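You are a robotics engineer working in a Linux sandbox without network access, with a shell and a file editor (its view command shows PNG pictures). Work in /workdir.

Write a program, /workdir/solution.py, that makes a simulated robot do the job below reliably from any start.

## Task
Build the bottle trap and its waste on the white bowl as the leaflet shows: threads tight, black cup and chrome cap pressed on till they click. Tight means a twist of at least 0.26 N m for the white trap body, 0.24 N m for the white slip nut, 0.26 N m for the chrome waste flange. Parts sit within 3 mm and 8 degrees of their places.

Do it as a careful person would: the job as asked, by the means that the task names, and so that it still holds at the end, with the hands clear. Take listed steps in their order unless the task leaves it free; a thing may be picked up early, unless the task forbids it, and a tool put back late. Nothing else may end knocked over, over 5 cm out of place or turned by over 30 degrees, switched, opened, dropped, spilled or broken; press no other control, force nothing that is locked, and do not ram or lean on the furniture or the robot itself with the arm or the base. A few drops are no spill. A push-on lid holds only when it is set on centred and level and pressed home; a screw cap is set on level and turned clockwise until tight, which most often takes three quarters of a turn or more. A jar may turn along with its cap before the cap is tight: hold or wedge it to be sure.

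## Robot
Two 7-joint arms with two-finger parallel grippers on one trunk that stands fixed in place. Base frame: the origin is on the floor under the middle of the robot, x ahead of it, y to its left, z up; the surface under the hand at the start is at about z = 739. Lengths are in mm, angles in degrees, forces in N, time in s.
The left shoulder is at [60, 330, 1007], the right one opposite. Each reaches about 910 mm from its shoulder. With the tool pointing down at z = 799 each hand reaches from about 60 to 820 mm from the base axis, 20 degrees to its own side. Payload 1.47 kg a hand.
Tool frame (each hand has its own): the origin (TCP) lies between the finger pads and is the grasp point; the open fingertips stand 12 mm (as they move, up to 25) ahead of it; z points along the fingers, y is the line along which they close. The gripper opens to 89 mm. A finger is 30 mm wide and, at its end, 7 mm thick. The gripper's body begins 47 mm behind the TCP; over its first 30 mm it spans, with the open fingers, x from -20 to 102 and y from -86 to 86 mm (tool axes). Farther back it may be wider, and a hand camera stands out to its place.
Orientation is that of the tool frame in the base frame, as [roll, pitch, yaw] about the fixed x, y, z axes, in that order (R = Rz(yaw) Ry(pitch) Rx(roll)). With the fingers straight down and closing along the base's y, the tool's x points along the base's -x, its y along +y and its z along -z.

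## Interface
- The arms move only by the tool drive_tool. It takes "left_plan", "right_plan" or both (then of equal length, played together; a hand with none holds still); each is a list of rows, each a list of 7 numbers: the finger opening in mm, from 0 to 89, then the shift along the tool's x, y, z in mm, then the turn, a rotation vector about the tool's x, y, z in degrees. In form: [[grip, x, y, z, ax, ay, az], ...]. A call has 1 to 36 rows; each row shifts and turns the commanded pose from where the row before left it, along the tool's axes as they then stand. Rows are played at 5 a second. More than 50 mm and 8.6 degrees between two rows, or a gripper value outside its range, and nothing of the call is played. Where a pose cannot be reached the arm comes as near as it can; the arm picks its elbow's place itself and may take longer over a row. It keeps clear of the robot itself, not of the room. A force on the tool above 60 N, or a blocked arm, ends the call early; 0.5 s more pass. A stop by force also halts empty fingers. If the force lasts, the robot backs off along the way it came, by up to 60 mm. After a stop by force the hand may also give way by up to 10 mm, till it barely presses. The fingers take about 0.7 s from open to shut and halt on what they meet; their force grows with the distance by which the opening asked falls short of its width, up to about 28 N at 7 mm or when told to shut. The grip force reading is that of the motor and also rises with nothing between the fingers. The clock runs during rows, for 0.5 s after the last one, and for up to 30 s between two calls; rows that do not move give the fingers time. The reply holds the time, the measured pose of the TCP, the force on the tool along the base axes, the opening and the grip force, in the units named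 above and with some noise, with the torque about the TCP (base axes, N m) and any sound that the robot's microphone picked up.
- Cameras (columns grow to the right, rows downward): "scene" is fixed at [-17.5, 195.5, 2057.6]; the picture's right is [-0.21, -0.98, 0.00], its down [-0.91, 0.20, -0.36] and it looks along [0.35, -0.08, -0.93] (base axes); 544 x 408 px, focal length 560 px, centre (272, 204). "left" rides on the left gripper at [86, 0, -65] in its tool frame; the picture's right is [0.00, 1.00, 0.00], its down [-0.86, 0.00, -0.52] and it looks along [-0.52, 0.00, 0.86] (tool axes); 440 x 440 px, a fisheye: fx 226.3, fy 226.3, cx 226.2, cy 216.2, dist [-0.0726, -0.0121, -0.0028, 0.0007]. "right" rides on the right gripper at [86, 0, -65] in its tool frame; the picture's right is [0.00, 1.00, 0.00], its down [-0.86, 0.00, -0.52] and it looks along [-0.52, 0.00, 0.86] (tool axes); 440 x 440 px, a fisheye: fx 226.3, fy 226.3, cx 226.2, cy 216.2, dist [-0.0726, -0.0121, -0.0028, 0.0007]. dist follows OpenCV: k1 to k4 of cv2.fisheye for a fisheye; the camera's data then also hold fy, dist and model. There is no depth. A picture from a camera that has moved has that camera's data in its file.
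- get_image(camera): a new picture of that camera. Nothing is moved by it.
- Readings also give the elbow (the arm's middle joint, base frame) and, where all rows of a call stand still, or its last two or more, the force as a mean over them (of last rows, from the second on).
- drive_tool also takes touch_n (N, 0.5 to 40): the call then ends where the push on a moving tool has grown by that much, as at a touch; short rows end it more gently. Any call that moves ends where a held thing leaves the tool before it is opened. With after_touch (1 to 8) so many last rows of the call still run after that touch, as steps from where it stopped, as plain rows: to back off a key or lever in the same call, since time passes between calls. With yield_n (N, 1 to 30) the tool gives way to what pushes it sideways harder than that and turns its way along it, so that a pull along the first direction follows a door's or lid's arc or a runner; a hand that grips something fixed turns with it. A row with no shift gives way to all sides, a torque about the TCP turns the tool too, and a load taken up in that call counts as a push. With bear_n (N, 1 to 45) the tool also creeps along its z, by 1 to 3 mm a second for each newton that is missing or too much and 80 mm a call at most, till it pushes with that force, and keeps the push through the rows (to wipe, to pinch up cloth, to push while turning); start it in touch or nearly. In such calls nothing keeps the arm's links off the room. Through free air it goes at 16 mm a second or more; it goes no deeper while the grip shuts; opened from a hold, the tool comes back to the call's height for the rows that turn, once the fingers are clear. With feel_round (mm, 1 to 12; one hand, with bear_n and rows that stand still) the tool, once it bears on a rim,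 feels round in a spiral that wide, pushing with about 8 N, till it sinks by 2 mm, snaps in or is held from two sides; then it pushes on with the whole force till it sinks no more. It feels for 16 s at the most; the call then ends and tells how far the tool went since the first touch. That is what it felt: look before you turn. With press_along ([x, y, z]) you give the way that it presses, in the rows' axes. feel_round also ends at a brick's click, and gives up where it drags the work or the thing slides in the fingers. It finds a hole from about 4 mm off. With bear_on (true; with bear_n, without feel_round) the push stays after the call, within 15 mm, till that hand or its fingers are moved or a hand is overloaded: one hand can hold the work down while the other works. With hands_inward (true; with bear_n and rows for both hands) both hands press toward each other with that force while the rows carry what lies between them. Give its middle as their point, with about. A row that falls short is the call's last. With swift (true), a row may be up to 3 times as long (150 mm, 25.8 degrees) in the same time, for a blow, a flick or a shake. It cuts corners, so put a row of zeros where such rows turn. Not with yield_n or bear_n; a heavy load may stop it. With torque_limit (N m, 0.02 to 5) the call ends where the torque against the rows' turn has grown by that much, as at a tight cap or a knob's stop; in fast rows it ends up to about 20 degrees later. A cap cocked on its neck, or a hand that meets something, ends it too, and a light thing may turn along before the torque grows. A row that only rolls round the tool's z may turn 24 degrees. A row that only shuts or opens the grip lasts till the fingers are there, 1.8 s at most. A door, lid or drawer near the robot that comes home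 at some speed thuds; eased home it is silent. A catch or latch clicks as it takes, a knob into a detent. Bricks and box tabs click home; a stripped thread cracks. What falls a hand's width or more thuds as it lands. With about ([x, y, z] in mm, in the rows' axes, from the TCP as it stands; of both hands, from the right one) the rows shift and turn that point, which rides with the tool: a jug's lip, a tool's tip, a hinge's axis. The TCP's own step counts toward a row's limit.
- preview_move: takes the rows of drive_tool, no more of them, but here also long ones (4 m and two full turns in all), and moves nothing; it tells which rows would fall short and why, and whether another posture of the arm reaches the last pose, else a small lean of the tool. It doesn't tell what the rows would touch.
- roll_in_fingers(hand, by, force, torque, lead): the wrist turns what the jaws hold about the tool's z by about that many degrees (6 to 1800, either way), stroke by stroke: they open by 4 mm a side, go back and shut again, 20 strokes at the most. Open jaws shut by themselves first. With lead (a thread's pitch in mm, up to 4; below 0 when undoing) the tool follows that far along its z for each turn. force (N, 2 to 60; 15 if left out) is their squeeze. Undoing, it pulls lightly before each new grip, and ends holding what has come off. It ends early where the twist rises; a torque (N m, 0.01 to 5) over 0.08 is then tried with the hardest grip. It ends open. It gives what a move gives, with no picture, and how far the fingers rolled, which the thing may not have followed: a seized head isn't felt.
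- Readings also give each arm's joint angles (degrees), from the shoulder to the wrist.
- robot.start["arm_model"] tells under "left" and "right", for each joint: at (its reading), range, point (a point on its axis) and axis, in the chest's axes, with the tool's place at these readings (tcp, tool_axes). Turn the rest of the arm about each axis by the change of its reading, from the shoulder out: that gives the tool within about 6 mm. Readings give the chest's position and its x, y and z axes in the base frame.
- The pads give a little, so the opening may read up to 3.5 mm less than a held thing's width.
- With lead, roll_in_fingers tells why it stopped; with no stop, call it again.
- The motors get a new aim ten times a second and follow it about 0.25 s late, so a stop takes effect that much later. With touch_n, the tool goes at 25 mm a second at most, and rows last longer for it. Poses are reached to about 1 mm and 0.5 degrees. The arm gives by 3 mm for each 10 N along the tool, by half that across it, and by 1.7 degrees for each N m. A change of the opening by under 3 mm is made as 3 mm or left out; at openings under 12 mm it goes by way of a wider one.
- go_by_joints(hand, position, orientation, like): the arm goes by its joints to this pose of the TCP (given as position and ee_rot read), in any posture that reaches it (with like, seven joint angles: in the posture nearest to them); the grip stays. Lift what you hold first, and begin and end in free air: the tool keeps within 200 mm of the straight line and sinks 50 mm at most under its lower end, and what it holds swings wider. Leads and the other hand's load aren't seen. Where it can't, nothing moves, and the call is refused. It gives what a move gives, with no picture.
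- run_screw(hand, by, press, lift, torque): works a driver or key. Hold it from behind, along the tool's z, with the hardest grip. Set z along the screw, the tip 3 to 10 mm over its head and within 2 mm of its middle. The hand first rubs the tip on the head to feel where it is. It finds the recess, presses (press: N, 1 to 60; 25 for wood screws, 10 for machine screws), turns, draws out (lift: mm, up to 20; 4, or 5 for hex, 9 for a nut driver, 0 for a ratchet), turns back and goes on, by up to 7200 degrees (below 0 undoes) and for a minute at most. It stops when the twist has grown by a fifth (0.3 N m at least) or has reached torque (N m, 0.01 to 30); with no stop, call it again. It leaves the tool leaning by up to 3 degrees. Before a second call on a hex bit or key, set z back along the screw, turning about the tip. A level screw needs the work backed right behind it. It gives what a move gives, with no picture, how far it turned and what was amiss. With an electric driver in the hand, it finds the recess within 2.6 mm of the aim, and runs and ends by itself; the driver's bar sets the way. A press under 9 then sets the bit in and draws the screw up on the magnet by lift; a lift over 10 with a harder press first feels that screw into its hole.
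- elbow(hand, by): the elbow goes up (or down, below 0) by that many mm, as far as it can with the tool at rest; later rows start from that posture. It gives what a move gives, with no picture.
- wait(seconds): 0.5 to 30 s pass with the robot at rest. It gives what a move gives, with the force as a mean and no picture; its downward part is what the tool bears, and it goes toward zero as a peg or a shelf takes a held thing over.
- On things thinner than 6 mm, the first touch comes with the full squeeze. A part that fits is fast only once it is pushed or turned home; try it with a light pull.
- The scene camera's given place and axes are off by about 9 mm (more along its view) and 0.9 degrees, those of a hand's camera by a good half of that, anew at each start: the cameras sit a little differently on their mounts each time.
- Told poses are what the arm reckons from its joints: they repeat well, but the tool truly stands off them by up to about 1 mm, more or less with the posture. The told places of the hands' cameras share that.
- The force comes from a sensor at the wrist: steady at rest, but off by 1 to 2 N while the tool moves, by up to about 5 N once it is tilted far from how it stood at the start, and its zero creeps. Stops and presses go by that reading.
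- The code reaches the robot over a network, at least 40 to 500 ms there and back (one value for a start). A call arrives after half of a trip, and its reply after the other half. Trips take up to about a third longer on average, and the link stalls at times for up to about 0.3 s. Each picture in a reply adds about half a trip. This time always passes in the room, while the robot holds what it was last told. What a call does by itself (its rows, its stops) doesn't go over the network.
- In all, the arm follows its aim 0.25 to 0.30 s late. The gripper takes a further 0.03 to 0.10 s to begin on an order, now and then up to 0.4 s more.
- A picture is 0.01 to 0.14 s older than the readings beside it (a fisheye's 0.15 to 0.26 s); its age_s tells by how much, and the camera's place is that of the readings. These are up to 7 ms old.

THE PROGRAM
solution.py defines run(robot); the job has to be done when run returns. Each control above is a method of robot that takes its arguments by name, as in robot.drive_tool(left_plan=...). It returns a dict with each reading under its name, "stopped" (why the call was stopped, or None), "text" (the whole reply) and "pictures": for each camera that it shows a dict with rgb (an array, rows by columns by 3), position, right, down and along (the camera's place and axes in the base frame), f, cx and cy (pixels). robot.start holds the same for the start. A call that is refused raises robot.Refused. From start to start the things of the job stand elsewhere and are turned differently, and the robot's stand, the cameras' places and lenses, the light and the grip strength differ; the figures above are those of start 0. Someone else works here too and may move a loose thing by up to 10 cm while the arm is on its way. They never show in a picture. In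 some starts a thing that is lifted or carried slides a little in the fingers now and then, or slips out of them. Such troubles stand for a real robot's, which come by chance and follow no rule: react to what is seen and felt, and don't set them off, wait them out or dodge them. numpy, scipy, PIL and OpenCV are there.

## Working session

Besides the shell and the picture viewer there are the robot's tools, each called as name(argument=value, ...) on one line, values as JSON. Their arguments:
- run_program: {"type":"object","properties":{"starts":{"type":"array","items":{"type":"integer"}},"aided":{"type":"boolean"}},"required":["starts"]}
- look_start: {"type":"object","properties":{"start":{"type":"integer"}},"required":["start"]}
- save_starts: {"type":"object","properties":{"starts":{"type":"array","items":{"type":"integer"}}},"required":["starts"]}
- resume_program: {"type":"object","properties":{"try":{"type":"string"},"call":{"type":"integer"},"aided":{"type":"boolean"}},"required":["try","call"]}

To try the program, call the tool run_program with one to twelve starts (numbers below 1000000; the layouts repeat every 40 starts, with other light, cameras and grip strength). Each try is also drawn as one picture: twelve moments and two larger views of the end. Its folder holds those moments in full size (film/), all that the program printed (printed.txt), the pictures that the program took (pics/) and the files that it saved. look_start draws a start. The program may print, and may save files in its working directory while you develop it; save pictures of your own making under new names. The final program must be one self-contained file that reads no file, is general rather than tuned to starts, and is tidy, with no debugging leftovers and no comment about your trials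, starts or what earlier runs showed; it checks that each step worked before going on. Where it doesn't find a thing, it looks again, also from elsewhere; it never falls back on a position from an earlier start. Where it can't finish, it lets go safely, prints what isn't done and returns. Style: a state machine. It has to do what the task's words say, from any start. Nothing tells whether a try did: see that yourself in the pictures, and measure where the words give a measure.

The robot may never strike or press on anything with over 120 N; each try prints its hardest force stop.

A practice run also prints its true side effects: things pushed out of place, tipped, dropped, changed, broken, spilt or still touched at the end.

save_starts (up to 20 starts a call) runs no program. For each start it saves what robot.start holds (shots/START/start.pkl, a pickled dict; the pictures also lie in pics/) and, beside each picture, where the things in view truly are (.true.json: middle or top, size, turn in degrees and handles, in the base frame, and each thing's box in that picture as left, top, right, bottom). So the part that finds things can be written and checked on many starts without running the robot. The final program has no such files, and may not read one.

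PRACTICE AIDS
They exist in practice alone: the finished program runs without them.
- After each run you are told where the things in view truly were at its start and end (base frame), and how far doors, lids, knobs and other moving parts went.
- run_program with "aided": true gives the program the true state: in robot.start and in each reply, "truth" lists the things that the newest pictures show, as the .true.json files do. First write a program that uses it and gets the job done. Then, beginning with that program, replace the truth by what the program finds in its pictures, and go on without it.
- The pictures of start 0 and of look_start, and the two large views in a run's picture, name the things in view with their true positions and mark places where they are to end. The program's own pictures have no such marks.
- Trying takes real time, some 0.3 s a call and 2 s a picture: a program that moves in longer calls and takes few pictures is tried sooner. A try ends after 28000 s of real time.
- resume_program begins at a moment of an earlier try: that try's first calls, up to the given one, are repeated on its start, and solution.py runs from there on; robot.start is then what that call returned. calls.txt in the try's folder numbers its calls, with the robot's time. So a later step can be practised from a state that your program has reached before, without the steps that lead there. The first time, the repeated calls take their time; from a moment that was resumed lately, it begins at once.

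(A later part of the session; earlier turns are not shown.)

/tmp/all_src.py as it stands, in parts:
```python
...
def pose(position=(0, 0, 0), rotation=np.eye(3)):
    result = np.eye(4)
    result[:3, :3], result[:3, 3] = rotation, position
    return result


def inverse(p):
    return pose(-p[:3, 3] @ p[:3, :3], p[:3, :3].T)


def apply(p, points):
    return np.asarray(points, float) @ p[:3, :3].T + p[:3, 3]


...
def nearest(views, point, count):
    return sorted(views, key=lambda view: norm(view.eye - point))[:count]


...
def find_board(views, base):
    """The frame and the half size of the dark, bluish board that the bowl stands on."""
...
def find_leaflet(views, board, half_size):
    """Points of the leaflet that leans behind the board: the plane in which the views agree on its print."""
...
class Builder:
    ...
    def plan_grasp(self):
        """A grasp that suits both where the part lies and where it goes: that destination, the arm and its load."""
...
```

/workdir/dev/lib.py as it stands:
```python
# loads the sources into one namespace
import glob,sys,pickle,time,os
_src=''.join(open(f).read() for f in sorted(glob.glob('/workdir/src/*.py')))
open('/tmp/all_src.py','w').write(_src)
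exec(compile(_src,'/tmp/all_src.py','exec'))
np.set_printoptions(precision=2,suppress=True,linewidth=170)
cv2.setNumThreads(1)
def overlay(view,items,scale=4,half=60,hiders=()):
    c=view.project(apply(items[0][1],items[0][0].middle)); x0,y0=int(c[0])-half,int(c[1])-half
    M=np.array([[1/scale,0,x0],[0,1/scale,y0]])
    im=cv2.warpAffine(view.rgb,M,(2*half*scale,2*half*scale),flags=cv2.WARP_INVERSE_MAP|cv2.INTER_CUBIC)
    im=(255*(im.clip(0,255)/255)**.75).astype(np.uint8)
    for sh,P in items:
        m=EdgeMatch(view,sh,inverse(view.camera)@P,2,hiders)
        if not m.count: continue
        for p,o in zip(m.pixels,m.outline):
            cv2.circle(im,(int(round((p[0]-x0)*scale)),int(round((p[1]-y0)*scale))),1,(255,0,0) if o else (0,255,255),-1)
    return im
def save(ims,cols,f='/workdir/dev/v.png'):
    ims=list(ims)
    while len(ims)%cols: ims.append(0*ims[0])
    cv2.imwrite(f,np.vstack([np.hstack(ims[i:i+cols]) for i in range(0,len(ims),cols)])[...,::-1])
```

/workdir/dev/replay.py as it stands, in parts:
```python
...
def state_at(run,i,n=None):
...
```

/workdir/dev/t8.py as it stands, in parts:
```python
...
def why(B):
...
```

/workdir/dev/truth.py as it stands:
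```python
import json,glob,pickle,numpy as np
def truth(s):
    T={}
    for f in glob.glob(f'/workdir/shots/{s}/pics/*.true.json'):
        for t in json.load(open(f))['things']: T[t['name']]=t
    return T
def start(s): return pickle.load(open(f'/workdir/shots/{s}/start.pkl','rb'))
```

```bash
cd /workdir && sed -n 290,560p src/i_build.py; cat dev/mk.sh dev/wrap.py
```

```text
        for _ in range(2):
            if not arm.feel(shifted(tool, -Z * 4)) or arm.tool[2, 3] < tool[2, 3] + 4:
                self.let_go()
                return State.CHOOSE
        raise Setback(f"something is under the {self.part.name}")

    # Building it in

    def set_on(self):
        """Lines the part up with the stack by sight, lowers it by touch and lets go."""
        arm, part, load, support = self.arm, self.part, self.arm.load, self.bench.highest
        self.carry([self.destination], part.entry + HOVER - part.rest)
        for _ in range(3):
            view = arm.look()
            self.see_load(view)
            held = arm.tool @ load.in_tool
            seen, score = fit_pose(support.shape, [view], support.pose, (0.7, 0.7, 0.3, 0, 0, 0), 4,
                                   [(part.shape, held), *self.hiders(support)])
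            if score > SURE:
                support.pose[:2, 3] = seen[:2, 3]
            lined_up = pose(self.bench.on_stack(part.entry + HOVER)[:3, 3], upright(held))
            if max(apart(held, lined_up)) < 2.5:
                break
            arm.move(lined_up @ inverse(load.in_tool), 10)
        arm.move(shifted(lined_up, Z * (4 - HOVER)) @ inverse(load.in_tool), 6)
        self.lower()
        if part.press and part.home < part.rest:
            tool = arm.aim
            arm.bear(14, tool)
            arm.bear(0, tool)
        self.is_on_stack, part.turned = True, 0.0
        self.let_go()
        return State.PRESS if part.press else State.SCREW

    def lower(self):
        """Lowers the load to its rest; where it catches, pecks round that place."""
        arm, part = self.arm, self.part
        centre, lowest, misses = arm.aim, np.inf, 0
        floor = self.bench.level + arm.aim[2, 3] - (arm.aim @ arm.load.in_tool)[2, 3]
        while misses < len(PECKS):
            x, y, _ = centre[:3, 3] + PECKS[misses]
            if misses > 1:
                arm.play([shifted(arm.aim, Z * 2), pose([x, y, arm.aim[2, 3] + 2], centre[:3, :3])])
            arm.feel(pose([x, y, floor + part.rest - 3], centre[:3, :3]))
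            height = arm.tool[2, 3] - floor
            if height < part.rest + (1.3 if misses < 6 else 3.0):
                return
            if height < lowest - 2.5:
                centre, lowest, misses = pose([x, y, 0], centre[:3, :3]), height, 0
            misses += 1
        raise Setback(f"the {part.name} doesn't go on")

    def hiders(self, part):
        return [(other.shape, other.pose) for other in self.bench.stack if other is not part]

    def press(self):
        """Presses the part home with the fingertips."""
        part = self.part
        height = self.press_home(part, self.pilot.arms, 4)
        if not -2 < height - part.home < (1.0 if part.clicks and not self.link.clicks else 2.0):
            raise Setback(f"the {part.name} stands {height - part.home:.1f} mm off its place")
        return State.CHECK

    def press_home(self, part, arms, beyond):
        """Presses on a part, harder and harder till it is home; returns its height above the board."""
        hold, way_out = part.press, self.bench.way_over(part, part.press)
        tools = [self.bench.on_stack(part.home) @ hold.tool(azimuth, lean) for lean in hold.leans for azimuth in AZIMUTHS]
        plans = []
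        for arm, rank in itertools.product(arms, range(len(hold.leans))):
            penalty = rank + (arm is not self.arm)
            if penalty < min(plans, key=first, default=[np.inf])[0]:
                room = Room(self.bench, arm, [hold.clear], self.bench.stack, [part])
                cost, tool = self.pilot.best(room, tools[rank * len(AZIMUTHS):][:len(AZIMUTHS)], way_out)
                plans.append((cost + penalty, arm, tool))
        cost, arm, tool = min(plans, key=first)
        if cost == np.inf:
            raise Setback(f"there is no way to press on the {part.name}")
        self.arm = arm
        self.pilot.approach(arm, tool, way_out, hold.clear)
        arm.settle()
        arm.move(pose([*tool[:2, 3], arm.aim[2, 3] - 5], tool[:3, :3]))
        for force in part.forces:
            for _ in range(6):
                if arm.read("contact_force")[2] < 4 and not arm.feel(shifted(tool, -Z * beyond)):
                    raise Setback(f"the fingers didn't meet the {part.name}")
                if arm.bear(force, tool) > 0.6 * force:
                    break
            excess = arm.tool[2, 3] + PAD_GIVE * arm.read("contact_force")[2] - tool[2, 3]
            if force > part.forces[0] and excess < 0.8 and (self.link.clicks or not part.clicks):
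                break
        arm.bear(0, tool)
        arm.back_out()
        return part.home + excess

    def screw(self):
        """Screws the part tight."""
        wrench = Wrench(self.pilot, self.part)
        self.arm = wrench.arm
        try:
            is_tight = self.screw_body(wrench) if self.part is self.body else self.screw_held(wrench)
        finally:
            wrench.release()
        if not is_tight:
            raise Setback(f"the {self.part.name} doesn't get tight")
        return State.AIM_OUTLET

    def screw_body(self, wrench):
        """The bowl is held by pressing it to the board. The barrel, beside the outlet, takes the final twist."""
        wrench.descend()
        if not self.body.turned:
            wrench.turn(self.outlet_past(heading(self.bench.board[:3, 0]) + THREAD_TURN) - 360, 26)
        wrench.run_on(22, 15)
        shortfall = -self.outlet_past(wrench.high + 18) % 180
        if wrench.high - shortfall < wrench.low + 70:
            wrench.turn(180 - shortfall)
            shortfall = 0
        wrench.go_round(wrench.high - shortfall)
        wrench.change_hold(BODY_BARREL)
        return wrench.nip(52, min(wrench.azimuth - wrench.low, 120))

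    def screw_held(self, wrench):
        """The other hand holds against: the body's outlet for the nut, the cup for the flange."""
        helper = self.pilot.other(wrench.arm)
        if self.part is self.nut:
            hold, tools = OUTLET_HOLD, self.outlet_grasps(self.body.pose)
        else:
            hold, tools = CUP_HOLD, [self.cup.pose @ CUP_HOLD.tool(yaw, *CUP_HOLD.leans) for yaw in AZIMUTHS]
        room = Room(self.bench, helper, (hold.clear, hold.width), [self.part, *self.bench.stack])
        tool = self.pilot.choose("hold against", room, tools, back=STAND_OFF)
        self.pilot.approach(helper, tool, -STAND_OFF * tool[:3, 2], hold.clear, alone=False)
        try:
            helper.reach_in(tool)
            helper.set_grip(0)
            if not helper.has(hold):
                raise Setback("the hand that holds against has no grip")
            wrench.descend()
            wrench.run_on(6, 90)
            is_tight = wrench.nip(4, 90)
            wrench.release()
        finally:
            helper.set_grip(hold.clear)
        self.pilot.park(helper)
        return is_tight

    @staticmethod
    def outlet_grasps(body_pose):
        return [body_pose @ OUTLET.frame @ OUTLET_HOLD.tool(180, lean) for lean in OUTLET_HOLD.leans]

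    def outlet_past(self, direction):
        """How far the outlet has to turn clockwise to point in a direction."""
        return (heading(self.body.pose[:3, 0]) - direction) % 360

    def turn_due(self):
        """How far the outlet has to turn: to the hand that holds against the nut, and after that along the board."""
        if self.part is not self.body:
            angle = self.outlet_past(heading(self.bench.board[:3, 0]))
            return angle if abs(wrap(angle)) > 4 else 0
        helper = self.pilot.other(self.pilot.nearer(self.body.middle))
        room = Room(self.bench, helper, [OUTLET_HOLD.clear], gone=self.bench.kit[:self.bench.kit.index(self.cup)])
        tools = [tool for yaw in AZIMUTHS for tool in self.outlet_grasps(self.bench.on_stack(self.body.home, yaw))]
        least, tool = self.pilot.best(room, tools, back=STAND_OFF)
        if self.pilot.best(room, self.outlet_grasps(self.body.pose), back=STAND_OFF)[0] <= least + 1.5:
            return 0
        return self.outlet_past(heading(-tool[:3, 2]))

    def aim_outlet(self):
        """Turns the whole stack, always clockwise so that no thread comes loose."""
        angle, before = self.turn_due(), self.body.pose
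        if angle:
            self.count_attempt()
            wrench = Wrench(self.pilot, self.part)
            try:
                wrench.descend()
                wrench.turn(angle)
            finally:
                wrench.release()
            self.body.pose = turned(before, turn(-Z * angle), before[:3, 3])
        return State.CHECK

    # Checking, and coping

    def find_on_stack(self, heights):
        """Looks for the part on the stack's axis, near some heights; returns how sure that is, and its pose."""
        part = self.part
        top = max(part.home + part.shape.height, self.bench.highest.home + self.bench.highest.shape.height)
        self.views = self.look_round(self.bench.on_stack(top)[:3, 3], 55)
        yaw = self.see_outlet() if part.twist else 0
        return max((rated_fit(part, self.views, self.bench.on_stack(height, yaw), (1.5, 1.5, 3, 2, 2, 0),
                              hiders=self.hiders(part)) for height in heights), key=first)

    def see_outlet(self):
        """Notes and returns the direction in which the body's outlet points."""
        hiders = [*self.hiders(self.body), (Shape(self.body.shape.lathes[0]), self.bench.on_stack(self.body.home))]
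        score, yaw = find_outlet(self.views, self.bench.on_stack(self.body.home), hiders)
        if score < 0.5:
            raise Setback("the outlet isn't to be seen")
        self.body.pose = self.bench.on_stack(self.body.home, yaw)
        return yaw

    def check(self):
        """Sees that the part sits at its place, and notes where exactly that is."""
        part = self.part
        score, where = self.find_on_stack([part.home])
        if score < SURE or abs(where[2, 3] - self.bench.level - part.home) > 3 or tilt_of(where) > 8:
            raise Setback(f"the {part.name} isn't seen at its place")
        part.pose = pose([*apply(where, 2 * part.shape.middle)[:2], self.bench.level + part.home], upright(where))
        if part.twist and self.turn_due():
            return State.AIM_OUTLET
        self.bench.stack.append(part)
        self.setbacks, self.attempts, self.surveys, self.pilot.variety, self.is_on_stack = 0, 0, 0, 0.0, False
        return State.CHOOSE

    def count_attempt(self):
        """Keeps the states from going round in a circle."""
        self.attempts += 1
        if self.attempts > MOST_ATTEMPTS:
            raise Setback(f"there is no progress with the {self.part.name}")

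    def inspect(self):
        """Finds out what has become of a part that was left on the stack."""
        part = self.part
        score, where = self.find_on_stack(np.arange(part.home, part.entry + 6, 6))
        if score < SURE:
            part.pose = None
            return State.CHOOSE
        part.pose = where
        if part.turned or (where[2, 3] - self.bench.level < part.rest + 3 and tilt_of(where) < 8):
            return State.PRESS if part.press else State.SCREW
        return State.GRASP

    def recover(self):
        """Draws the hands back and picks the state to go on with."""
        for arm in self.pilot.arms:
            arm.back_out()
        if self.bench.board is None:
            return State.CALIBRATE
        if self.arm.load:
            return State.SET_DOWN
        return State.INSPECT if self.is_on_stack else State.CHOOSE

    def finish(self):
        """Puts down what is still held, takes the hands away and tells how far the job got."""
        steps = [self.set_down] * bool(self.arm.load) + [partial(self.pilot.park, arm) for arm in self.pilot.arms]
        for step in steps:
            try:
                step()
            except Setback as setback:
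                print(f"FINISH: {setback}")
        missing = ", ".join(part.name for part in self.bench.loose)
        print(f"Not done, not built in: {missing}." if missing else "The bottle trap is built.")


def run(robot):
    Builder(robot).run()
# mk.sh STOP_AT DEV_SETBACKS REAL_LIMIT  (no args: the clean program)
cd /workdir; cat src/*.py > solution.py
if [ -n "$1" ]; then cat dev/wrap.py >> solution.py; echo "STOP_AT,DEV_SETBACKS,REAL_LIMIT=$1,$2,$3" >> solution.py; fi
python3 -m py_compile solution.py && rm -rf __pycache__


# ================= DEV WRAPPER =================
import os,re,sys,time,pickle,traceback
np.set_printoptions(precision=1,suppress=True,linewidth=200)
_STD=('time_s','left_','right_','chest','left joints','right joints')
class Stop(Exception): pass
class Rec:
    def __init__(s,robot):
        s.r=robot; s.Refused=robot.Refused; s.start=robot.start; s.T={}; s.n=0; s.t=0; s.t0=time.time()
        for t in robot.start.get('truth') or []: s.T[t['name']]=t
    def __getattr__(s,k):
        def f(**kw):
            if time.time()-s.t0>REAL_LIMIT: raise Stop('real time')
            r=getattr(s.r,k)(**kw); s.n+=1; s.t=r.get('time_s',s.t)
            for t in r.get('truth') or []: s.T[t['name']]=t
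            ex=[l[:100] for l in r['text'].split('\n') if not l.startswith(_STD) and l!='taken' and 'stops so far' not in l]
            h=kw.get('hand') or ('left' if 'left_plan' in kw else 'right' if 'right_plan' in kw else None)
            if h:
                rows=kw.get(h+'_plan'); g=lambda w:np.array(r[h+'_'+w]); fr=sys._getframe(2); names=[]
                while fr and len(names)<2:
                    if fr.f_code.co_name not in('play','move','_swing','swing_to','w','feel','<lambda>'): names.append(fr.f_code.co_name)
                    fr=fr.f_back
                print('    .',s.n,'%.0fs'%s.t,h[0],'<'.join(names),len(rows) if rows else 'J',g('position'),'F',g('contact_force'),'Tz %.2f'%g('wrist_torque')[2],'g',r[h+'_finger_gap'],'' if rows else 'dq%.0f'%np.abs(g('joint angles')-kw['like']).max(),'j3=%.0f'%g('joint angles')[2],*[e.replace('the force on the tool changed by as much as was asked','TOUCH').split(';')[0] for e in ex])
            elif ex and k!='wait' or any('heard' in e for e in ex): print('    .',s.n,k,ex)
            return r
        return f
def _short(p): return p.name.split()[-1] if p else '-'
def run(robot):
    out=sys.stdout; sys.stdout=open('log.txt','w',buffering=1); rec=Rec(robot); B=Builder(rec); notes=[]; shots=[]; G=globals()
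    def tru(p,W=None):
        t=rec.T.get(p.name); b=rec.T.get('white trap bowl')
        if not t: return ''
        s='true '+str(t['centre'])+' z%.0f yaw%.0f t%d'%(t['foot_top_z'][0]-B.bench.level,t['yaw'],t['tilt'])
        if W is not None: s+=' err '+str(apply(W,p.shape.middle+X*14*(p is B.body))-t['centre'])+' t%.1f yaw%.0f'%(tilt_of(W),heading(W[:3,0]))
        if p in(B.body,B.nut) and b: s+=' bowl yaw%.0f t%d body yaw%.0f'%(b['yaw'],b['tilt'],rec.T[B.body.name]['yaw'])
        return s
    def spy(owner,name,say):
        f=owner[name] if isinstance(owner,dict) else getattr(owner,name)
        def w(*a,**k):
            r=f(*a,**k); say(r,*a); return r
        owner.__setitem__(name,w) if isinstance(owner,dict) else setattr(owner,name,w)
    def look(v,a):
        shots.append(dict(n=rec.n,state=B.state,part=B.part and B.part.name,arm=a.name,rgb=v.rgb.astype(np.uint8),view={k:x for k,x in vars(v).items() if k not in('rgb','calibration')},cal=vars(a.calibration),T=dict(rec.T),gap=a.gap,load=a.load and a.load.in_tool.copy(),poses={p.name:None if p.pose is None else p.pose.copy() for p in B.bench.kit},level=B.bench.level))
    spy(Arm,'look',look)
    def fit(r,p,*a):
        fr=sys._getframe(2); c=fr.f_code.co_name
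        if c=='<genexpr>': c=fr.f_back.f_code.co_name
        if c in('see_load','is_at','find_on_stack','see_outlet'): print('   fit',c,_short(p),'%.2f'%r[0],'moved',r[1][:3,3]-a[1][:3,3],tru(p,r[1]))
    spy(G,'rated_fit',fit)
    spy(G,'refine',lambda r,p,*a:sys._getframe(2).f_code.co_name!='sightings' and print('   refine',_short(p),'%.2f'%r[0],tru(p,r[1])))
    spy(G,'fit_pose',lambda r,sh,v,g,*a:sys._getframe(2).f_code.co_name in('set_on','see_stack') and print('   support %.2f'%r[1],r[0][:3,3]-g[:3,3],tru(B.bench.highest,r[0])))
    spy(G,'fit_mount',lambda r,b,v,*a:print('   mount %.2f'%r[0],v[0].calibration.mount[:3,3],turn_vector(v[0].calibration.mount),tru(b,pose(r[1]))))
    spy(G,'find_board',lambda r,*a:print('   board',r[0][:3,3],heading(r[0][:3,0]),r[1],rec.T.get('trap parts board')))
    spy(G,'find_leaflet',lambda r,*a:print('   leaflet',r.mean(0),heading(r[-1]-r[28]),norm(r[-1]-r[28]),rec.T.get('trap leaflet')))
    spy(G,'find_parts',lambda r,parts,*a:[print('   found' if p in r else '   MISSING',_short(p),tru(p,r.get(p)) or p in r and (r[p][:3,3],tilt_of(r[p]))) for p in parts])
    spy(G,'find_outlet',lambda r,*a:print('   outlet %.2f yaw %.0f'%r,tru(B.body)))
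    spy(Wrench,'__init__',lambda r,w,*a:print('   wrench',w.arm.name,w.lean,w.low,w.high))
    spy(Wrench,'twist',lambda r,w:print('   twist %.2f turned %.0f'%(r,w.part.turned)))
    spy(B,'press_home',lambda r,p,*a:print('   pressed',_short(p),'%.1f'%(r-p.home),'clicks',B.link.clicks))
    for st in State:
        def w(name=st.name.lower(),f=getattr(B,st.name.lower())):
            B.state=name; print('==',name,_short(B.part),rec.n,'%.0fs'%rec.t,'real %.0f'%(time.time()-rec.t0))
            if name=='choose' and len(B.bench.stack)>=STOP_AT: raise Stop('stop at')
            try: r=f()
            except Setback as e:
                notes.append(f'{name}({_short(B.part)})@{rec.n}: {e}'[:150])
                if len(notes)>=DEV_SETBACKS: print(e); raise Stop('setbacks')
                raise
            if name=='grasp' and B.arm.load: l=B.arm.load; print('   load',B.arm.name,'lean %.0f'%(angle_between(l.grasp[:3,2],-Z)*np.sign(l.grasp[2,0])),r)
            return r
        setattr(B,st.name.lower(),w)
    end='END'
    try: B.run()
    except Stop as e: end=str(e)
    except Exception: traceback.print_exc(file=sys.stdout); end='CRASH '+traceback.format_exc()[-300:]
    pickle.dump(shots,open('shots.pkl','wb'))
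    msg=f'{end} built {len(B.bench.stack)-1} t={rec.t:.0f} real={time.time()-rec.t0:.0f} '+' | '.join(notes); print('RESULT',msg); sys.stdout=out; print(msg)
```

```bash
cd /workdir/dev && cat replay.py t8.py t11.py shots.py sub.py; ls /workdir /workdir/runs 2>/dev/null | head -60
```

```text
# puts the mock into the state of a shot of a real run
from shots import *
import mock
def state_at(run,i,n=None):
    S=load(run); s=S[i]; n=int(run.split('start')[1])%40
    M=mock.Mock(n); M.pointing=False; M.width={}; B=Builder(M); M.bind(B); B.state=s['state']
    for p in B.bench.kit: p.pose=s['poses'][p.name]
    B.bench.level=s['level']; B.bench.board=shifted(M.board,Z*(s['level']-M.board[2,3])); B.bench.half_size=np.array([319,149.]); B.bench.leaflet=M.leaf
    for a in B.pilot.arms:
        P=s['v'].told_tool if a.name==s['arm'] else a.home
        M.put(a.name,P,a.kinematics.solve(P)); M.r[a.name+'_finger_gap']=s['gap'] if a.name==s['arm'] else 0; B.link.readings=M.r; a.aim=M.aim[a.name]=P
        if a.name==s['arm']: B.arm=a
    B.part=next((p for p in B.bench.kit if p.name==s['part']),None)
    return B,M,S
from replay import *
def why(B):
    part=B.part; print(part.name,part.middle,part.pose[:3,2])
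    for hold in part.holds:
        for lean in hold.leans:
            for arm in B.pilot.arms:
                room=Room(B.bench,arm,(hold.clear,hold.width),[part]); out=[]
                for az in AZIMUTHS:
                    tool=part.pose@hold.tool(az,lean)
                    if tool[2,2]<-.3 and abs(tool[2,1])<.45:
                        q=arm.kinematics.solve(tool)
                        if q is not None: out.append('%d:s%.2f c%.0f st%.1f C%.1f'%(az,tool[2,1],room.clearance(tool,q),arm.kinematics.strain(q,4),room.cost(tool,B.way_up())))
                if out:
                    d=next(B.destinations()); r2=Room(B.bench,arm,(hold.clear,hold.width),[part,*B.bench.stack],[part])
                    print(' ',lean,arm.name[0],'dest %.1f'%B.pilot.best(r2,d.places@hold.tool(90,lean),d.way_out)[0],' | '.join(out[:5]))
if __name__=='__main__':
  for r,k in (('6',2),('24',2),('0',4),('9',4)):
    B,M,S=state_at('022_start'+r,-1)
    B.bench.stack=B.bench.kit[:k]; B.part=B.bench.kit[k]; why(B)
from shots import *
bowl=KIT['bowl']
def calib(run,k,verbose=True):
    S=load(run)[7*k:7*k+7]; V=[s['v'] for s in S]; c=Calibration(); c.white=np.percentile(V[2].rgb,85,axis=(0,1))
    for v in V: v.calibration=c
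    t=np.array(S[-1]['T']['white trap bowl']['centre'])-Z*28
    foot=find_bowl(bowl,V[1:3],np.array([550,0,748.]),(230,230)); feet=[]
    for i in range(4):
        c.mount=np.eye(4); feet.append(find_bowl(bowl,[V[3+i]],foot,(35,35))); foot=guess_mount(V[3:4+i],feet)
        if verbose: print('  eye',V[3+i].eye-t,'x',V[3+i].told_tool[:3,0],'foot',feet[-1]-t,'->',foot-t,c.mount[:3,3])
    for i in range(4):
        sc,foot=fit_mount(bowl,V[3:]+V[:3],foot,9); print('  %.2f'%sc,foot-t,c.mount[:3,3],turn_vector(c.mount))
    return V,foot
if __name__=='__main__':
    V,foot=calib('022_start31',0); calib('022_start24',1)
    save([overlay(v,[(bowl.shape,pose(foot))],3,60) for v in V[3:]],4)
from lib import *
def load(run):
    S=pickle.load(open(f'/workdir/runs/{run}/shots.pkl','rb'))
    for s in S:
        v=View.__new__(View); vars(v).update(s['view']); v.rgb=s['rgb'].astype(np.float32); v.calibration=Calibration(); vars(v.calibration).update(s['cal']); s['v']=v
    return S
KIT={p.name.split()[-1]:p for p in make_kit()}
if __name__=='__main__':
    S=load(sys.argv[1])
    if len(sys.argv)==2:
        for i,s in enumerate(S): print(i,s['n'],s['state'],s['part'] and s['part'].split()[-1],s['arm'][0],end='; ')
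    else:
        ims=[S[int(i)]['rgb'] for i in sys.argv[2:]]; save(ims,min(3,len(ims)))
def sub(f,a,b,n=1):
    f='/workdir/src/'+f if '/' not in f else f
    s=open(f).read(); assert a in s,(f,a); open(f,'w').write(s.replace(a,b) if n==0 else s.replace(a,b,n))
def cut(f,a,b,new):
    "replaces from a up to (not including) b"
    f='/workdir/src/'+f
    s=open(f).read(); i=s.index(a); j=s.index(b,i+1) if b else len(s); open(f,'w').write(s[:i]+new+s[j:])
/workdir:
dev
old
pics
runs
shots
solution.py
src
start0

/workdir/runs:
002_start1
004_start0
005_start0
006_start5
007_start2
007_start4
007_start8
008_start4
009_start4
010_start4
011_start4
012_start4
013_start124
013_start164
013_start44
013_start84
014_start124
014_start164
014_start44
014_start84
015_start124
015_start164
015_start204
015_start244
015_start44
015_start84
016_start124
016_start164
016_start44
016_start84
017_start124
017_start44
017_start84
018_start124
018_start164
018_start204
018_start244
018_start44
018_start84
019_start164
019_start244
019_start284
019_start42
019_start44
019_start46
019_start47
019_start55
019_start58
019_start64
```

```bash
cd /workdir/dev && cat mock.py allmock.sh
```

```text
import lib
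from lib import *
from truth import truth,start
import traceback
def true_pose(p,t,bench):
    c=np.array(t['centre']); sh=p.shape
    if 'body' in p.name:
        Rs=[turn(Z*t['yaw'])@turn(Y*10)@turn(X*t['tilt']*s) for s in (1,-1)]; R=Rs[(int(c[0])+int(os.environ.get("FLIP",0)))%2]
        W=pose(c-R@[14,0,42],R)
    elif t['tilt']<3: return pose([c[0],c[1],t['foot_top_z'][0]])
    else:
        Ws=[pose(c-(R:=turn(Z*y)@turn(X*t['tilt']))@sh.middle,R) for y in range(0,360,10)]
        W=max(Ws,key=lambda W:(lambda s:(s[:,2]-bench.floor(s)).min())(apply(W,sh.skin)))
    s=apply(W,sh.skin); return shifted(W,-Z*min(0,(s[:,2]-bench.floor(s)).min()))
class Mock:
    class Refused(Exception): pass
    def __init__(s,n):
        s.start=start(n); s.r=dict(s.start); s.t=0; s.calls=0; s.pics=0; T=truth(n); s.T=T
        s.foot=np.array(T['white trap bowl']['centre'])-Z*28; b=T['trap parts board']
        s.board=pose([*b['centre'][:2],s.foot[2]],turn(Z*b['yaw'])); s.w=Bench(); s.w.board=s.board; s.w.half_size=np.array([319,149.]); s.w.level=s.foot[2]
        s.P={p.name:true_pose(p,T[p.name],s.w) for p in s.w.kit}
        l=T.get('trap leaflet') or dict(centre=apply(s.board,[0,300,0]),yaw=b['yaw'])
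        g=np.mgrid[-222:223:12,0:340:12,0:1].reshape(3,-1).T
        s.leaf=apply(pose([*l['centre'][:2],s.foot[2]-9],turn(Z*l['yaw']))@pose([0,-96,0],turn(X*54)),g)
    def bind(s,B):
        s.B=B; s.aim={a.name:a.told_tool for a in B.pilot.arms}; s.A={a.name:a for a in B.pilot.arms}
    def put(s,h,P,q,stop=None,F=0,tq=0):
        s.r=dict(s.r); s.calls+=1; s.t+=.7
        s.r.update({h+'_position':P[:3,3].tolist(),h+'_ee_rot':Rotation.from_matrix(P[:3,:3]).as_euler('xyz',degrees=True).tolist(),h+'_joint angles':q.tolist(),'stopped':stop,'text':'heard: snap' if F>25 else '',h+'_contact_force':[0,0,F],h+'_wrist_torque':[0,0,tq]}); return s.r
    def wait(s,seconds): s.t+=.7; s.calls+=1; return dict(s.r,stopped=None)
    def get_image(s,camera):
        s.pics+=1; s.calls+=1; P=s.A[camera].told_tool; p=dict(s.start['pictures'][camera]); R=P[:3,:3]
        p.update(position=apply(P,CAMERA),right=R@Y,down=R@[-.857,0,-.515],along=R@[-.515,0,.857]); return dict(text='',pictures={camera:p})
    def go_by_joints(s,hand,position,orientation,like):
        P=pose(position,Rotation.from_euler('xyz',orientation,degrees=True).as_matrix()); s.aim[hand]=P; s.t+=1+np.abs(like-s.A[hand].joints).max()/60; return s.put(hand,P,np.array(like))
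    def depth(s,a,P):
        B=s.B; p=B.part; st=B.state
        if a is not B.arm: return -9
        if st=='set_on' and a.load: return s.foot[2]+p.rest-(P@a.load.in_tool)[2,3] if norm((P@a.load.in_tool)[:2,3]-s.foot[:2])<5 else -9
        if st in('set_down','finish') and a.load: return s.foot[2]-apply(P@a.load.in_tool,p.shape.skin)[:,2].min()
        if st in('press','calibrate'):
            p=p or B.bowl; return s.foot[2]+p.home+p.shape.height-(apply(P,[-12,0,fingertip(a.gap)-3])[2]-3)
        return -9
    def drive_tool(s,left_plan=None,right_plan=None,touch_n=None,torque_limit=None):
        h='left' if left_plan else 'right'; a=s.A[h]; q=a.joints; stop=None; tq=0; ang=0
        assert len(left_plan or right_plan)<=36
        for row in left_plan or right_plan:
            assert norm(np.array(row[1:4]))<=50 and (norm(np.array(row[4:]))<=8.6 or (row[1:6]==[0]*5 and abs(row[6])<=24)),row
            old=s.aim[h]; s.aim[h]=P=old@pose(row[1:4],turn(row[4:])); s.t+=max(.2,norm(np.array(row[1:4]))/25*bool(touch_n)); g=row[0]
            k=a.kinematics; st=k.strain; k.strain=lambda j:0; q2=k.solve(P,q); del k.strain
            if q2 is None: print('  UNREACH',s.B.state,h,P[:3,3]); q2=q
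            if np.any(q2<k.low) or np.any(q2>k.high): print('  LIMIT',s.B.state,q2)
            q=q2; ang+=wrap(heading(old[:3,1])-heading(P[:3,1]))
            if s.B.state=='screw' and a is s.B.arm and g==0 and not s.pointing: tq=.03+max(0,s.B.part.turned+ang-1130)*.05
            if touch_n and s.depth(a,P)>0: stop='as was asked'; break
            if torque_limit and tq>torque_limit: stop='asked'; break
        d=max(0,s.depth(a,P)); P=shifted(P,Z*d*(1 if stop else .945))
        if stop: s.aim[h]=P; d=0
        if g==0 and s.r[h+'_finger_gap']>0:
            g=s.width.get(h,0)
        s.r[h+'_finger_gap']=g
        return s.put(h,P,q,stop,d*2.2,tq)
def main(n,verbose=False):
    M=Mock(n); M.pointing=False; L=vars(lib)
    L['find_bowl']=lambda *a:M.foot.copy(); L['guess_mount']=lambda *a:M.foot.copy(); L['fit_mount']=lambda *a:(.9,M.foot.copy())
    L['find_board']=lambda *a:(M.board,np.array([319,149.])); L['find_leaflet']=lambda *a:M.leaf
    L['find_outlet']=lambda *a:(.9,heading(B.body.pose[:3,0])); L['find_parts']=lambda parts,*a:{p:M.P[p.name] if p.pose is None else p.pose for p in parts}
    L['refine']=L['rated_fit']=lambda p,v,g,*a,**k:(.9,g); L['fit_pose']=lambda p,v,g,*a,**k:(g,.9)
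    B=Builder(M); M.bind(B); notes=[]; M.width={}
    def has(a,hold):
        if a.grip==0: M.width[a.name]=M.r[a.name+'_finger_gap']=a.link.readings[a.name+'_finger_gap']=hold.width
        return True
    Arm.has=has
    def route(room,starts,ends):
        try: return Pilot._route(room,starts,ends)
        except Setback:
            if verbose:
                a=room.arm; print('ROUTE',B.state,'from',a.tool[:3,3],a.joints,'clear',room.clearance(a.tool,a.joints),'foot',M.foot)
                for n,l in (('start',starts),('end',ends)):
                    for d,P,q in l[:8]: print('   ',n,d,P[:3,3],q)
            raise
    B.pilot._route=route
    for st in State:
        def w(name=st.name.lower(),f=getattr(B,st.name.lower())):
            B.state=name; t0=time.process_time(); c0=M.calls; s0=M.t
            if not B.arm.load: M.width={}
            try: r=f()
            except Setback as e:
                if verbose: traceback.print_exc(limit=-5)
                notes.append(f'!{name}({B.part and B.part.name.split()[-1]}): {e}'); raise
            finally:
                if verbose: print(name,B.part and B.part.name,B.arm.name,'cpu %.1f calls %d t %.0f'%(time.process_time()-t0,M.calls-c0,M.t-s0))
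            if name=='grasp': l=B.arm.load; notes.append('%s:%s%d%s'%(B.part.name.split()[-1],B.arm.name[0],angle_between(l.grasp[:3,2],-Z)*np.sign(l.grasp[2,0])+.01,'*' if r is State.SET_DOWN else ''))
            return r
        setattr(B,st.name.lower(),w)
    t0=time.process_time(); L['print']=lambda *a:None
    B.run()
    seen=[]; [seen.append(x) for x in notes if x not in seen]
    print(n,'OK' if not B.bench.loose else 'FAIL','cpu %.0f t %.0f calls %d pics %d'%(time.process_time()-t0,M.t,M.calls,M.pics),' '.join(seen),flush=True)
    return B,M
if __name__=='__main__':
    v='-v' in sys.argv
    for n in sys.argv[1:]:
        if n!='-v': main(int(n),v)
cd /workdir/dev; export OMP_NUM_THREADS=1
python3 mock.py $(seq 0 2 39) > /tmp/m1 2>&1 &
python3 mock.py $(seq 1 2 39) > /tmp/m2 2>&1; wait
cat /tmp/m1 /tmp/m2 | sort -n | sed -E 's/ (seal|pipe|nut|cup|gasket|flange|catcher|cap):[lr]0( |$)/ /g; s/ (seal|pipe|nut|cup|gasket|flange|catcher|cap):[lr]0( |$)/ /g; s/washer:[lr]45 //' | cut -c1-420
```

```bash
cd /workdir/dev && export OMP_NUM_THREADS=1 && for r in 0 9; do grep -v "^    \." ../runs/022_start$r/log.txt | grep -E "leaflet|board" | cut -c1-260; grep -v "^    \." ../runs/022_start$r/log.txt | tail -22 | cut -c1-200; done
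cat > t12.py <<'E'
from t8 import *
for r in ('0','9'):
    B,M,S=state_at('022_start'+r,-1)
    V=[S[i]['v'] for i in (0,1,7,8)]
    B.bench.board,B.bench.half_size=find_board(V,B.bowl.pose[:3,3]); B.bench.leaflet=find_leaflet(V,B.bench.board,B.bench.half_size)
    B.bench.stack=B.bench.kit[:4]; B.part=B.bench.kit[4]; why(B)
    try: d,a,l=B.plan_grasp(); print(d.state,a.name)
    except Setback as e: print(e)
E
python3 t12.py
```

```text
   board [494.7 100.5 748.9] -86.0 [318. 148.] {'name': 'trap parts board', 'centre': [494.0, 103.0, 751.0], 'size': [640.0, 300.0, 25.0], 'yaw': -86.0, 'tilt': 0, 'foot_top_z': [739.0, 764.0]}
   leaflet [769.3  62.2 875.8] -80.0 455.99999999999983 {'name': 'trap leaflet', 'centre': [788.0, 65.0, 871.0], 'size': [420.0, 193.0, 265.0], 'yaw': -81.0, 'tilt': 0, 'foot_top_z': [739.0, 1004.0]}
== locate washer 310 507s real 1108
   refine washer 0.76 true [361.0, 342.0, 752.0] z-1 yaw65 t0 err [0.9 0.1 1.4] t0.0 yaw-180
   fit is_at washer 0.73 moved [-0.4 -0.6 -0. ] true [361.0, 342.0, 752.0] z-1 yaw65 t0 err [ 0.6 -0.5  1.4] t0.0 yaw-180
== grasp washer 316 518s real 1123
   fit is_at washer 0.00 moved [0. 0. 0.] true [361.0, 342.0, 752.0] z-1 yaw65 t0 err [0.9 0.1 1.4] t0.0 yaw-180
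GRASP: the blue cone washer has moved
== recover washer 319 522s real 1129
== choose washer 319 522s real 1129
== locate washer 319 522s real 1129
   refine washer 0.83 true [361.0, 342.0, 752.0] z-1 yaw65 t0 err [-0.3  0.5 -0.1] t0.7 yaw-180
   fit is_at washer 0.86 moved [-0.  -0.1 -0. ] true [361.0, 342.0, 752.0] z-1 yaw65 t0 err [-0.4  0.4 -0.1] t0.7 yaw-180
== grasp washer 325 531s real 1141
GRASP: there is no way to take the blue cone washer
== recover washer 325 531s real 1141
== choose washer 325 531s real 1141
== locate washer 325 531s real 1141
LOCATE: there is no way to take the blue cone washer
== recover washer 325 531s real 1142
== choose washer 325 531s real 1142
== locate washer 325 531s real 1142
there is no way to take the blue cone washer
RESULT setbacks built 3 t=531 real=1142 grasp(washer)@310: the blue cone washer has moved | grasp(washer)@319: the blue cone washer has moved | grasp(washer)@325: there is no way to take the blue cone
   board [408.3 -85.7 756.6] -90.75 [318. 148.] {'name': 'trap parts board', 'centre': [406.0, -87.0, 759.0], 'size': [640.0, 300.0, 25.0], 'yaw': -91.0, 'tilt': 0, 'foot_top_z': [747.0, 772.0]}
   leaflet [705.2 -73.6 883.5] -90.74999999999999 467.9999999999999 {'name': 'trap leaflet', 'centre': [729.0, -83.0, 879.0], 'size': [420.0, 193.0, 265.0], 'yaw': -89.0, 'tilt': 0, 'foot_top_z': [747.0, 1012.0]}
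== choose washer 358 569s real 1223
== locate washer 358 569s real 1223
   refine washer 0.32 true [353.0, 60.0, 760.0] z-1 yaw149 t0 err [20.3 30.5  1.1] t0.0 yaw-0
   found washer true [353.0, 60.0, 760.0] z-1 yaw149 t0 err [0.3 0.1 1.1] t0.0 yaw0
   fit is_at washer 0.67 moved [-0.2  0.1 -0. ] true [353.0, 60.0, 760.0] z-1 yaw149 t0 err [0.1 0.2 1.1] t0.0 yaw0
LOCATE: the blue cone washer has moved
== recover washer 364 577s real 1238
== choose washer 364 577s real 1238
== locate washer 364 577s real 1238
   refine washer 0.81 true [353.0, 60.0, 760.0] z-1 yaw149 t0 err [ 0.5 -0.3  1.1] t0.0 yaw0
   fit is_at washer 0.83 moved [-0.2 -0.4 -0. ] true [353.0, 60.0, 760.0] z-1 yaw149 t0 err [ 0.3 -0.6  1.1] t0.0 yaw0
== grasp washer 370 587s real 1251
   fit is_at washer 0.00 moved [0. 0. 0.] true [353.0, 60.0, 760.0] z-1 yaw149 t0 err [ 0.5 -0.3  1.1] t0.0 yaw0
GRASP: the blue cone washer has moved
== recover washer 373 594s real 1261
== choose washer 373 594s real 1261
== locate washer 373 594s real 1261
   refine washer 0.78 true [353.0, 60.0, 760.0] z-1 yaw149 t0 err [ 0.4  0.  -0.2] t0.1 yaw-0
   fit is_at washer 0.83 moved [ 0. -0.  0.] true [353.0, 60.0, 760.0] z-1 yaw149 t0 err [ 0.4 -0.  -0.2] t0.1 yaw-0
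== grasp washer 379 604s real 1274
there is no way to take the blue cone washer
RESULT setbacks built 3 t=604 real=1274 press(seal)@145: the green bowl seal stands -3.1 mm off its place | grasp(washer)@358: the blue cone washer has moved | locate(washer)@364: the blue cone washer
blue cone washer [361.94 342.15 753.4 ] [-0.  0.  1.]
  45 l dest 1.2 60:s0.00 c25 st4.4 C4.8 | 75:s0.00 c25 st2.5 C2.8 | 90:s0.00 c25 st1.6 C1.9 | 105:s0.00 c25 st1.5 C1.8 | 120:s0.00 c25 st1.5 C1.8
  45 r dest 1.2 15:s0.00 c25 st4.2 C4.5 | 30:s0.00 c25 st2.7 C3.0 | 45:s0.00 c25 st3.5 C3.8 | 60:s0.00 c25 st4.7 Cinf | 90:s0.00 c25 st3.0 C3.3
State.SET_ON left
blue cone washer [353.52  59.71 761.12] [0. 0. 1.]
  45 l dest 1.3 0:s-0.00 c25 st1.4 C1.9 | 15:s-0.00 c25 st1.4 C1.9 | 30:s-0.00 c25 st1.4 C1.9 | 45:s-0.00 c25 st1.5 C2.0 | 60:s-0.00 c25 st1.7 C2.1
  45 r dest 1.3 0:s-0.00 c25 st1.3 C2.1 | 15:s-0.00 c25 st1.5 C2.4 | 30:s-0.00 c25 stinf Cinf | 75:s-0.00 c25 stinf Cinf | 90:s0.00 c25 st2.1 C2.4
State.SET_ON right
```

```bash
cd /workdir/dev && export OMP_NUM_THREADS=1 && cat lib.py && cat > t13.py <<'E'
from t8 import *
for r in ('6','24'):
    B,M,S=state_at('022_start'+r,-1)
    V=[S[i]['v'] for i in (0,1,7,8)]
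    B.bench.board,B.bench.half_size=find_board(V,B.bowl.pose[:3,3]); B.bench.leaflet=find_leaflet(V,B.bench.board,B.bench.half_size)
    B.bench.stack=B.bench.kit[:2]; B.part=B.bench.kit[2]; why(B)
    print('on board',apply(inverse(B.bench.board),[B.part.middle,apply(B.part.pose,Z*84),B.part.pose[:3,3]]),B.bench.half_size, B.part.pose[:3,0],S[-1]['T']['white trap body'])
    print([ (i,s['state']) for i,s in enumerate(S)][-6:])
    v=nearest([s['v'] for s in S[14:]],B.part.middle,2)
    globals()['im'+r]=[overlay(x,[(B.part.shape,B.part.pose)],3,80) for x in v]
save(im6+im24,4)
E
python3 t13.py
```

```text
# loads the sources into one namespace
import glob,sys,pickle,time,os
_src=''.join(open(f).read() for f in sorted(glob.glob('/workdir/src/*.py')))
open('/tmp/all_src.py','w').write(_src)
exec(compile(_src,'/tmp/all_src.py','exec'))
np.set_printoptions(precision=2,suppress=True,linewidth=170)
cv2.setNumThreads(1)
def overlay(view,items,scale=4,half=60,hiders=()):
    c=view.project(apply(items[0][1],items[0][0].middle)); x0,y0=int(c[0])-half,int(c[1])-half
    M=np.array([[1/scale,0,x0],[0,1/scale,y0]])
    im=cv2.warpAffine(view.rgb,M,(2*half*scale,2*half*scale),flags=cv2.WARP_INVERSE_MAP|cv2.INTER_CUBIC)
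    im=(255*(im.clip(0,255)/255)**.75).astype(np.uint8)
    for sh,P in items:
        m=EdgeMatch(view,sh,inverse(view.camera)@P,2,hiders)
        if not m.count: continue
        for p,o in zip(m.pixels,m.outline):
            cv2.circle(im,(int(round((p[0]-x0)*scale)),int(round((p[1]-y0)*scale))),1,(255,0,0) if o else (0,255,255),-1)
    return im
def save(ims,cols,f='/workdir/dev/v.png'):
    ims=list(ims)
    while len(ims)%cols: ims.append(0*ims[0])
    cv2.imwrite(f,np.vstack([np.hstack(ims[i:i+cols]) for i in range(0,len(ims),cols)])[...,::-1])
white trap body [758.91 283.24 768.51] [ 0.15 -0.91 -0.4 ]
  75 l dest 1.0 120:s-0.24 c-657 stinf Cinf
  86 l dest 2.6 120:s-0.24 c-607 st1.7 Cinf
  -75 l dest 1.3 300:s0.24 c-657 stinf Cinf
  -86 l dest 1.6 300:s0.24 c-607 st2.4 Cinf
  100 l dest 3.1 120:s-0.24 c-539 st0.7 Cinf
  -100 l dest inf 300:s0.24 c-539 st1.3 Cinf
  115 l dest inf 105:s0.00 c-254 st2.4 Cinf | 120:s-0.24 c-438 st0.4 Cinf
  -115 l dest inf 285:s-0.00 c-254 st2.6 Cinf | 300:s0.24 c-438 st0.6 Cinf
on board [[-267.18  135.42   16.99]
 [-230.07  145.8     0.26]
 [-304.28  125.04   33.71]] [319. 149.] [ 0.94  0.26 -0.24] {'name': 'white trap body', 'centre': [770.0, 290.0, 773.0], 'size': [87.0, 59.0, 84.0], 'yaw': 9.0, 'tilt': 95, 'foot_top_z': [727.0, 820.0]}
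[(27, 'locate'), (28, 'grasp'), (29, 'grasp'), (30, 'set_on'), (31, 'check'), (32, 'check')]
white trap body [756.81 255.27 780.55] [ 0.39 -0.89 -0.23]
  100 l dest 3.0 120:s-0.22 c-44 st1.0 Cinf
  -100 l dest inf 300:s0.22 c-44 st1.8 Cinf
  115 l dest inf 105:s0.03 c3 st2.0 Cinf | 120:s-0.22 c-149 st0.3 Cinf
  -115 l dest inf 285:s-0.03 c0 st2.4 Cinf | 300:s0.22 c-149 st0.7 Cinf
on board [[-265.04  165.34   21.43]
 [-226.47  178.71   11.56]
 [-303.61  151.96   31.3 ]] [318. 148.] [ 0.85  0.45 -0.28] {'name': 'white trap body', 'centre': [768.0, 262.0, 776.0], 'size': [87.0, 59.0, 84.0], 'yaw': 28.0, 'tilt': 104, 'foot_top_z': [727.0, 825.0]}
[(33, 'locate'), (34, 'locate'), (35, 'grasp'), (36, 'grasp'), (37, 'locate'), (38, 'locate')]
```

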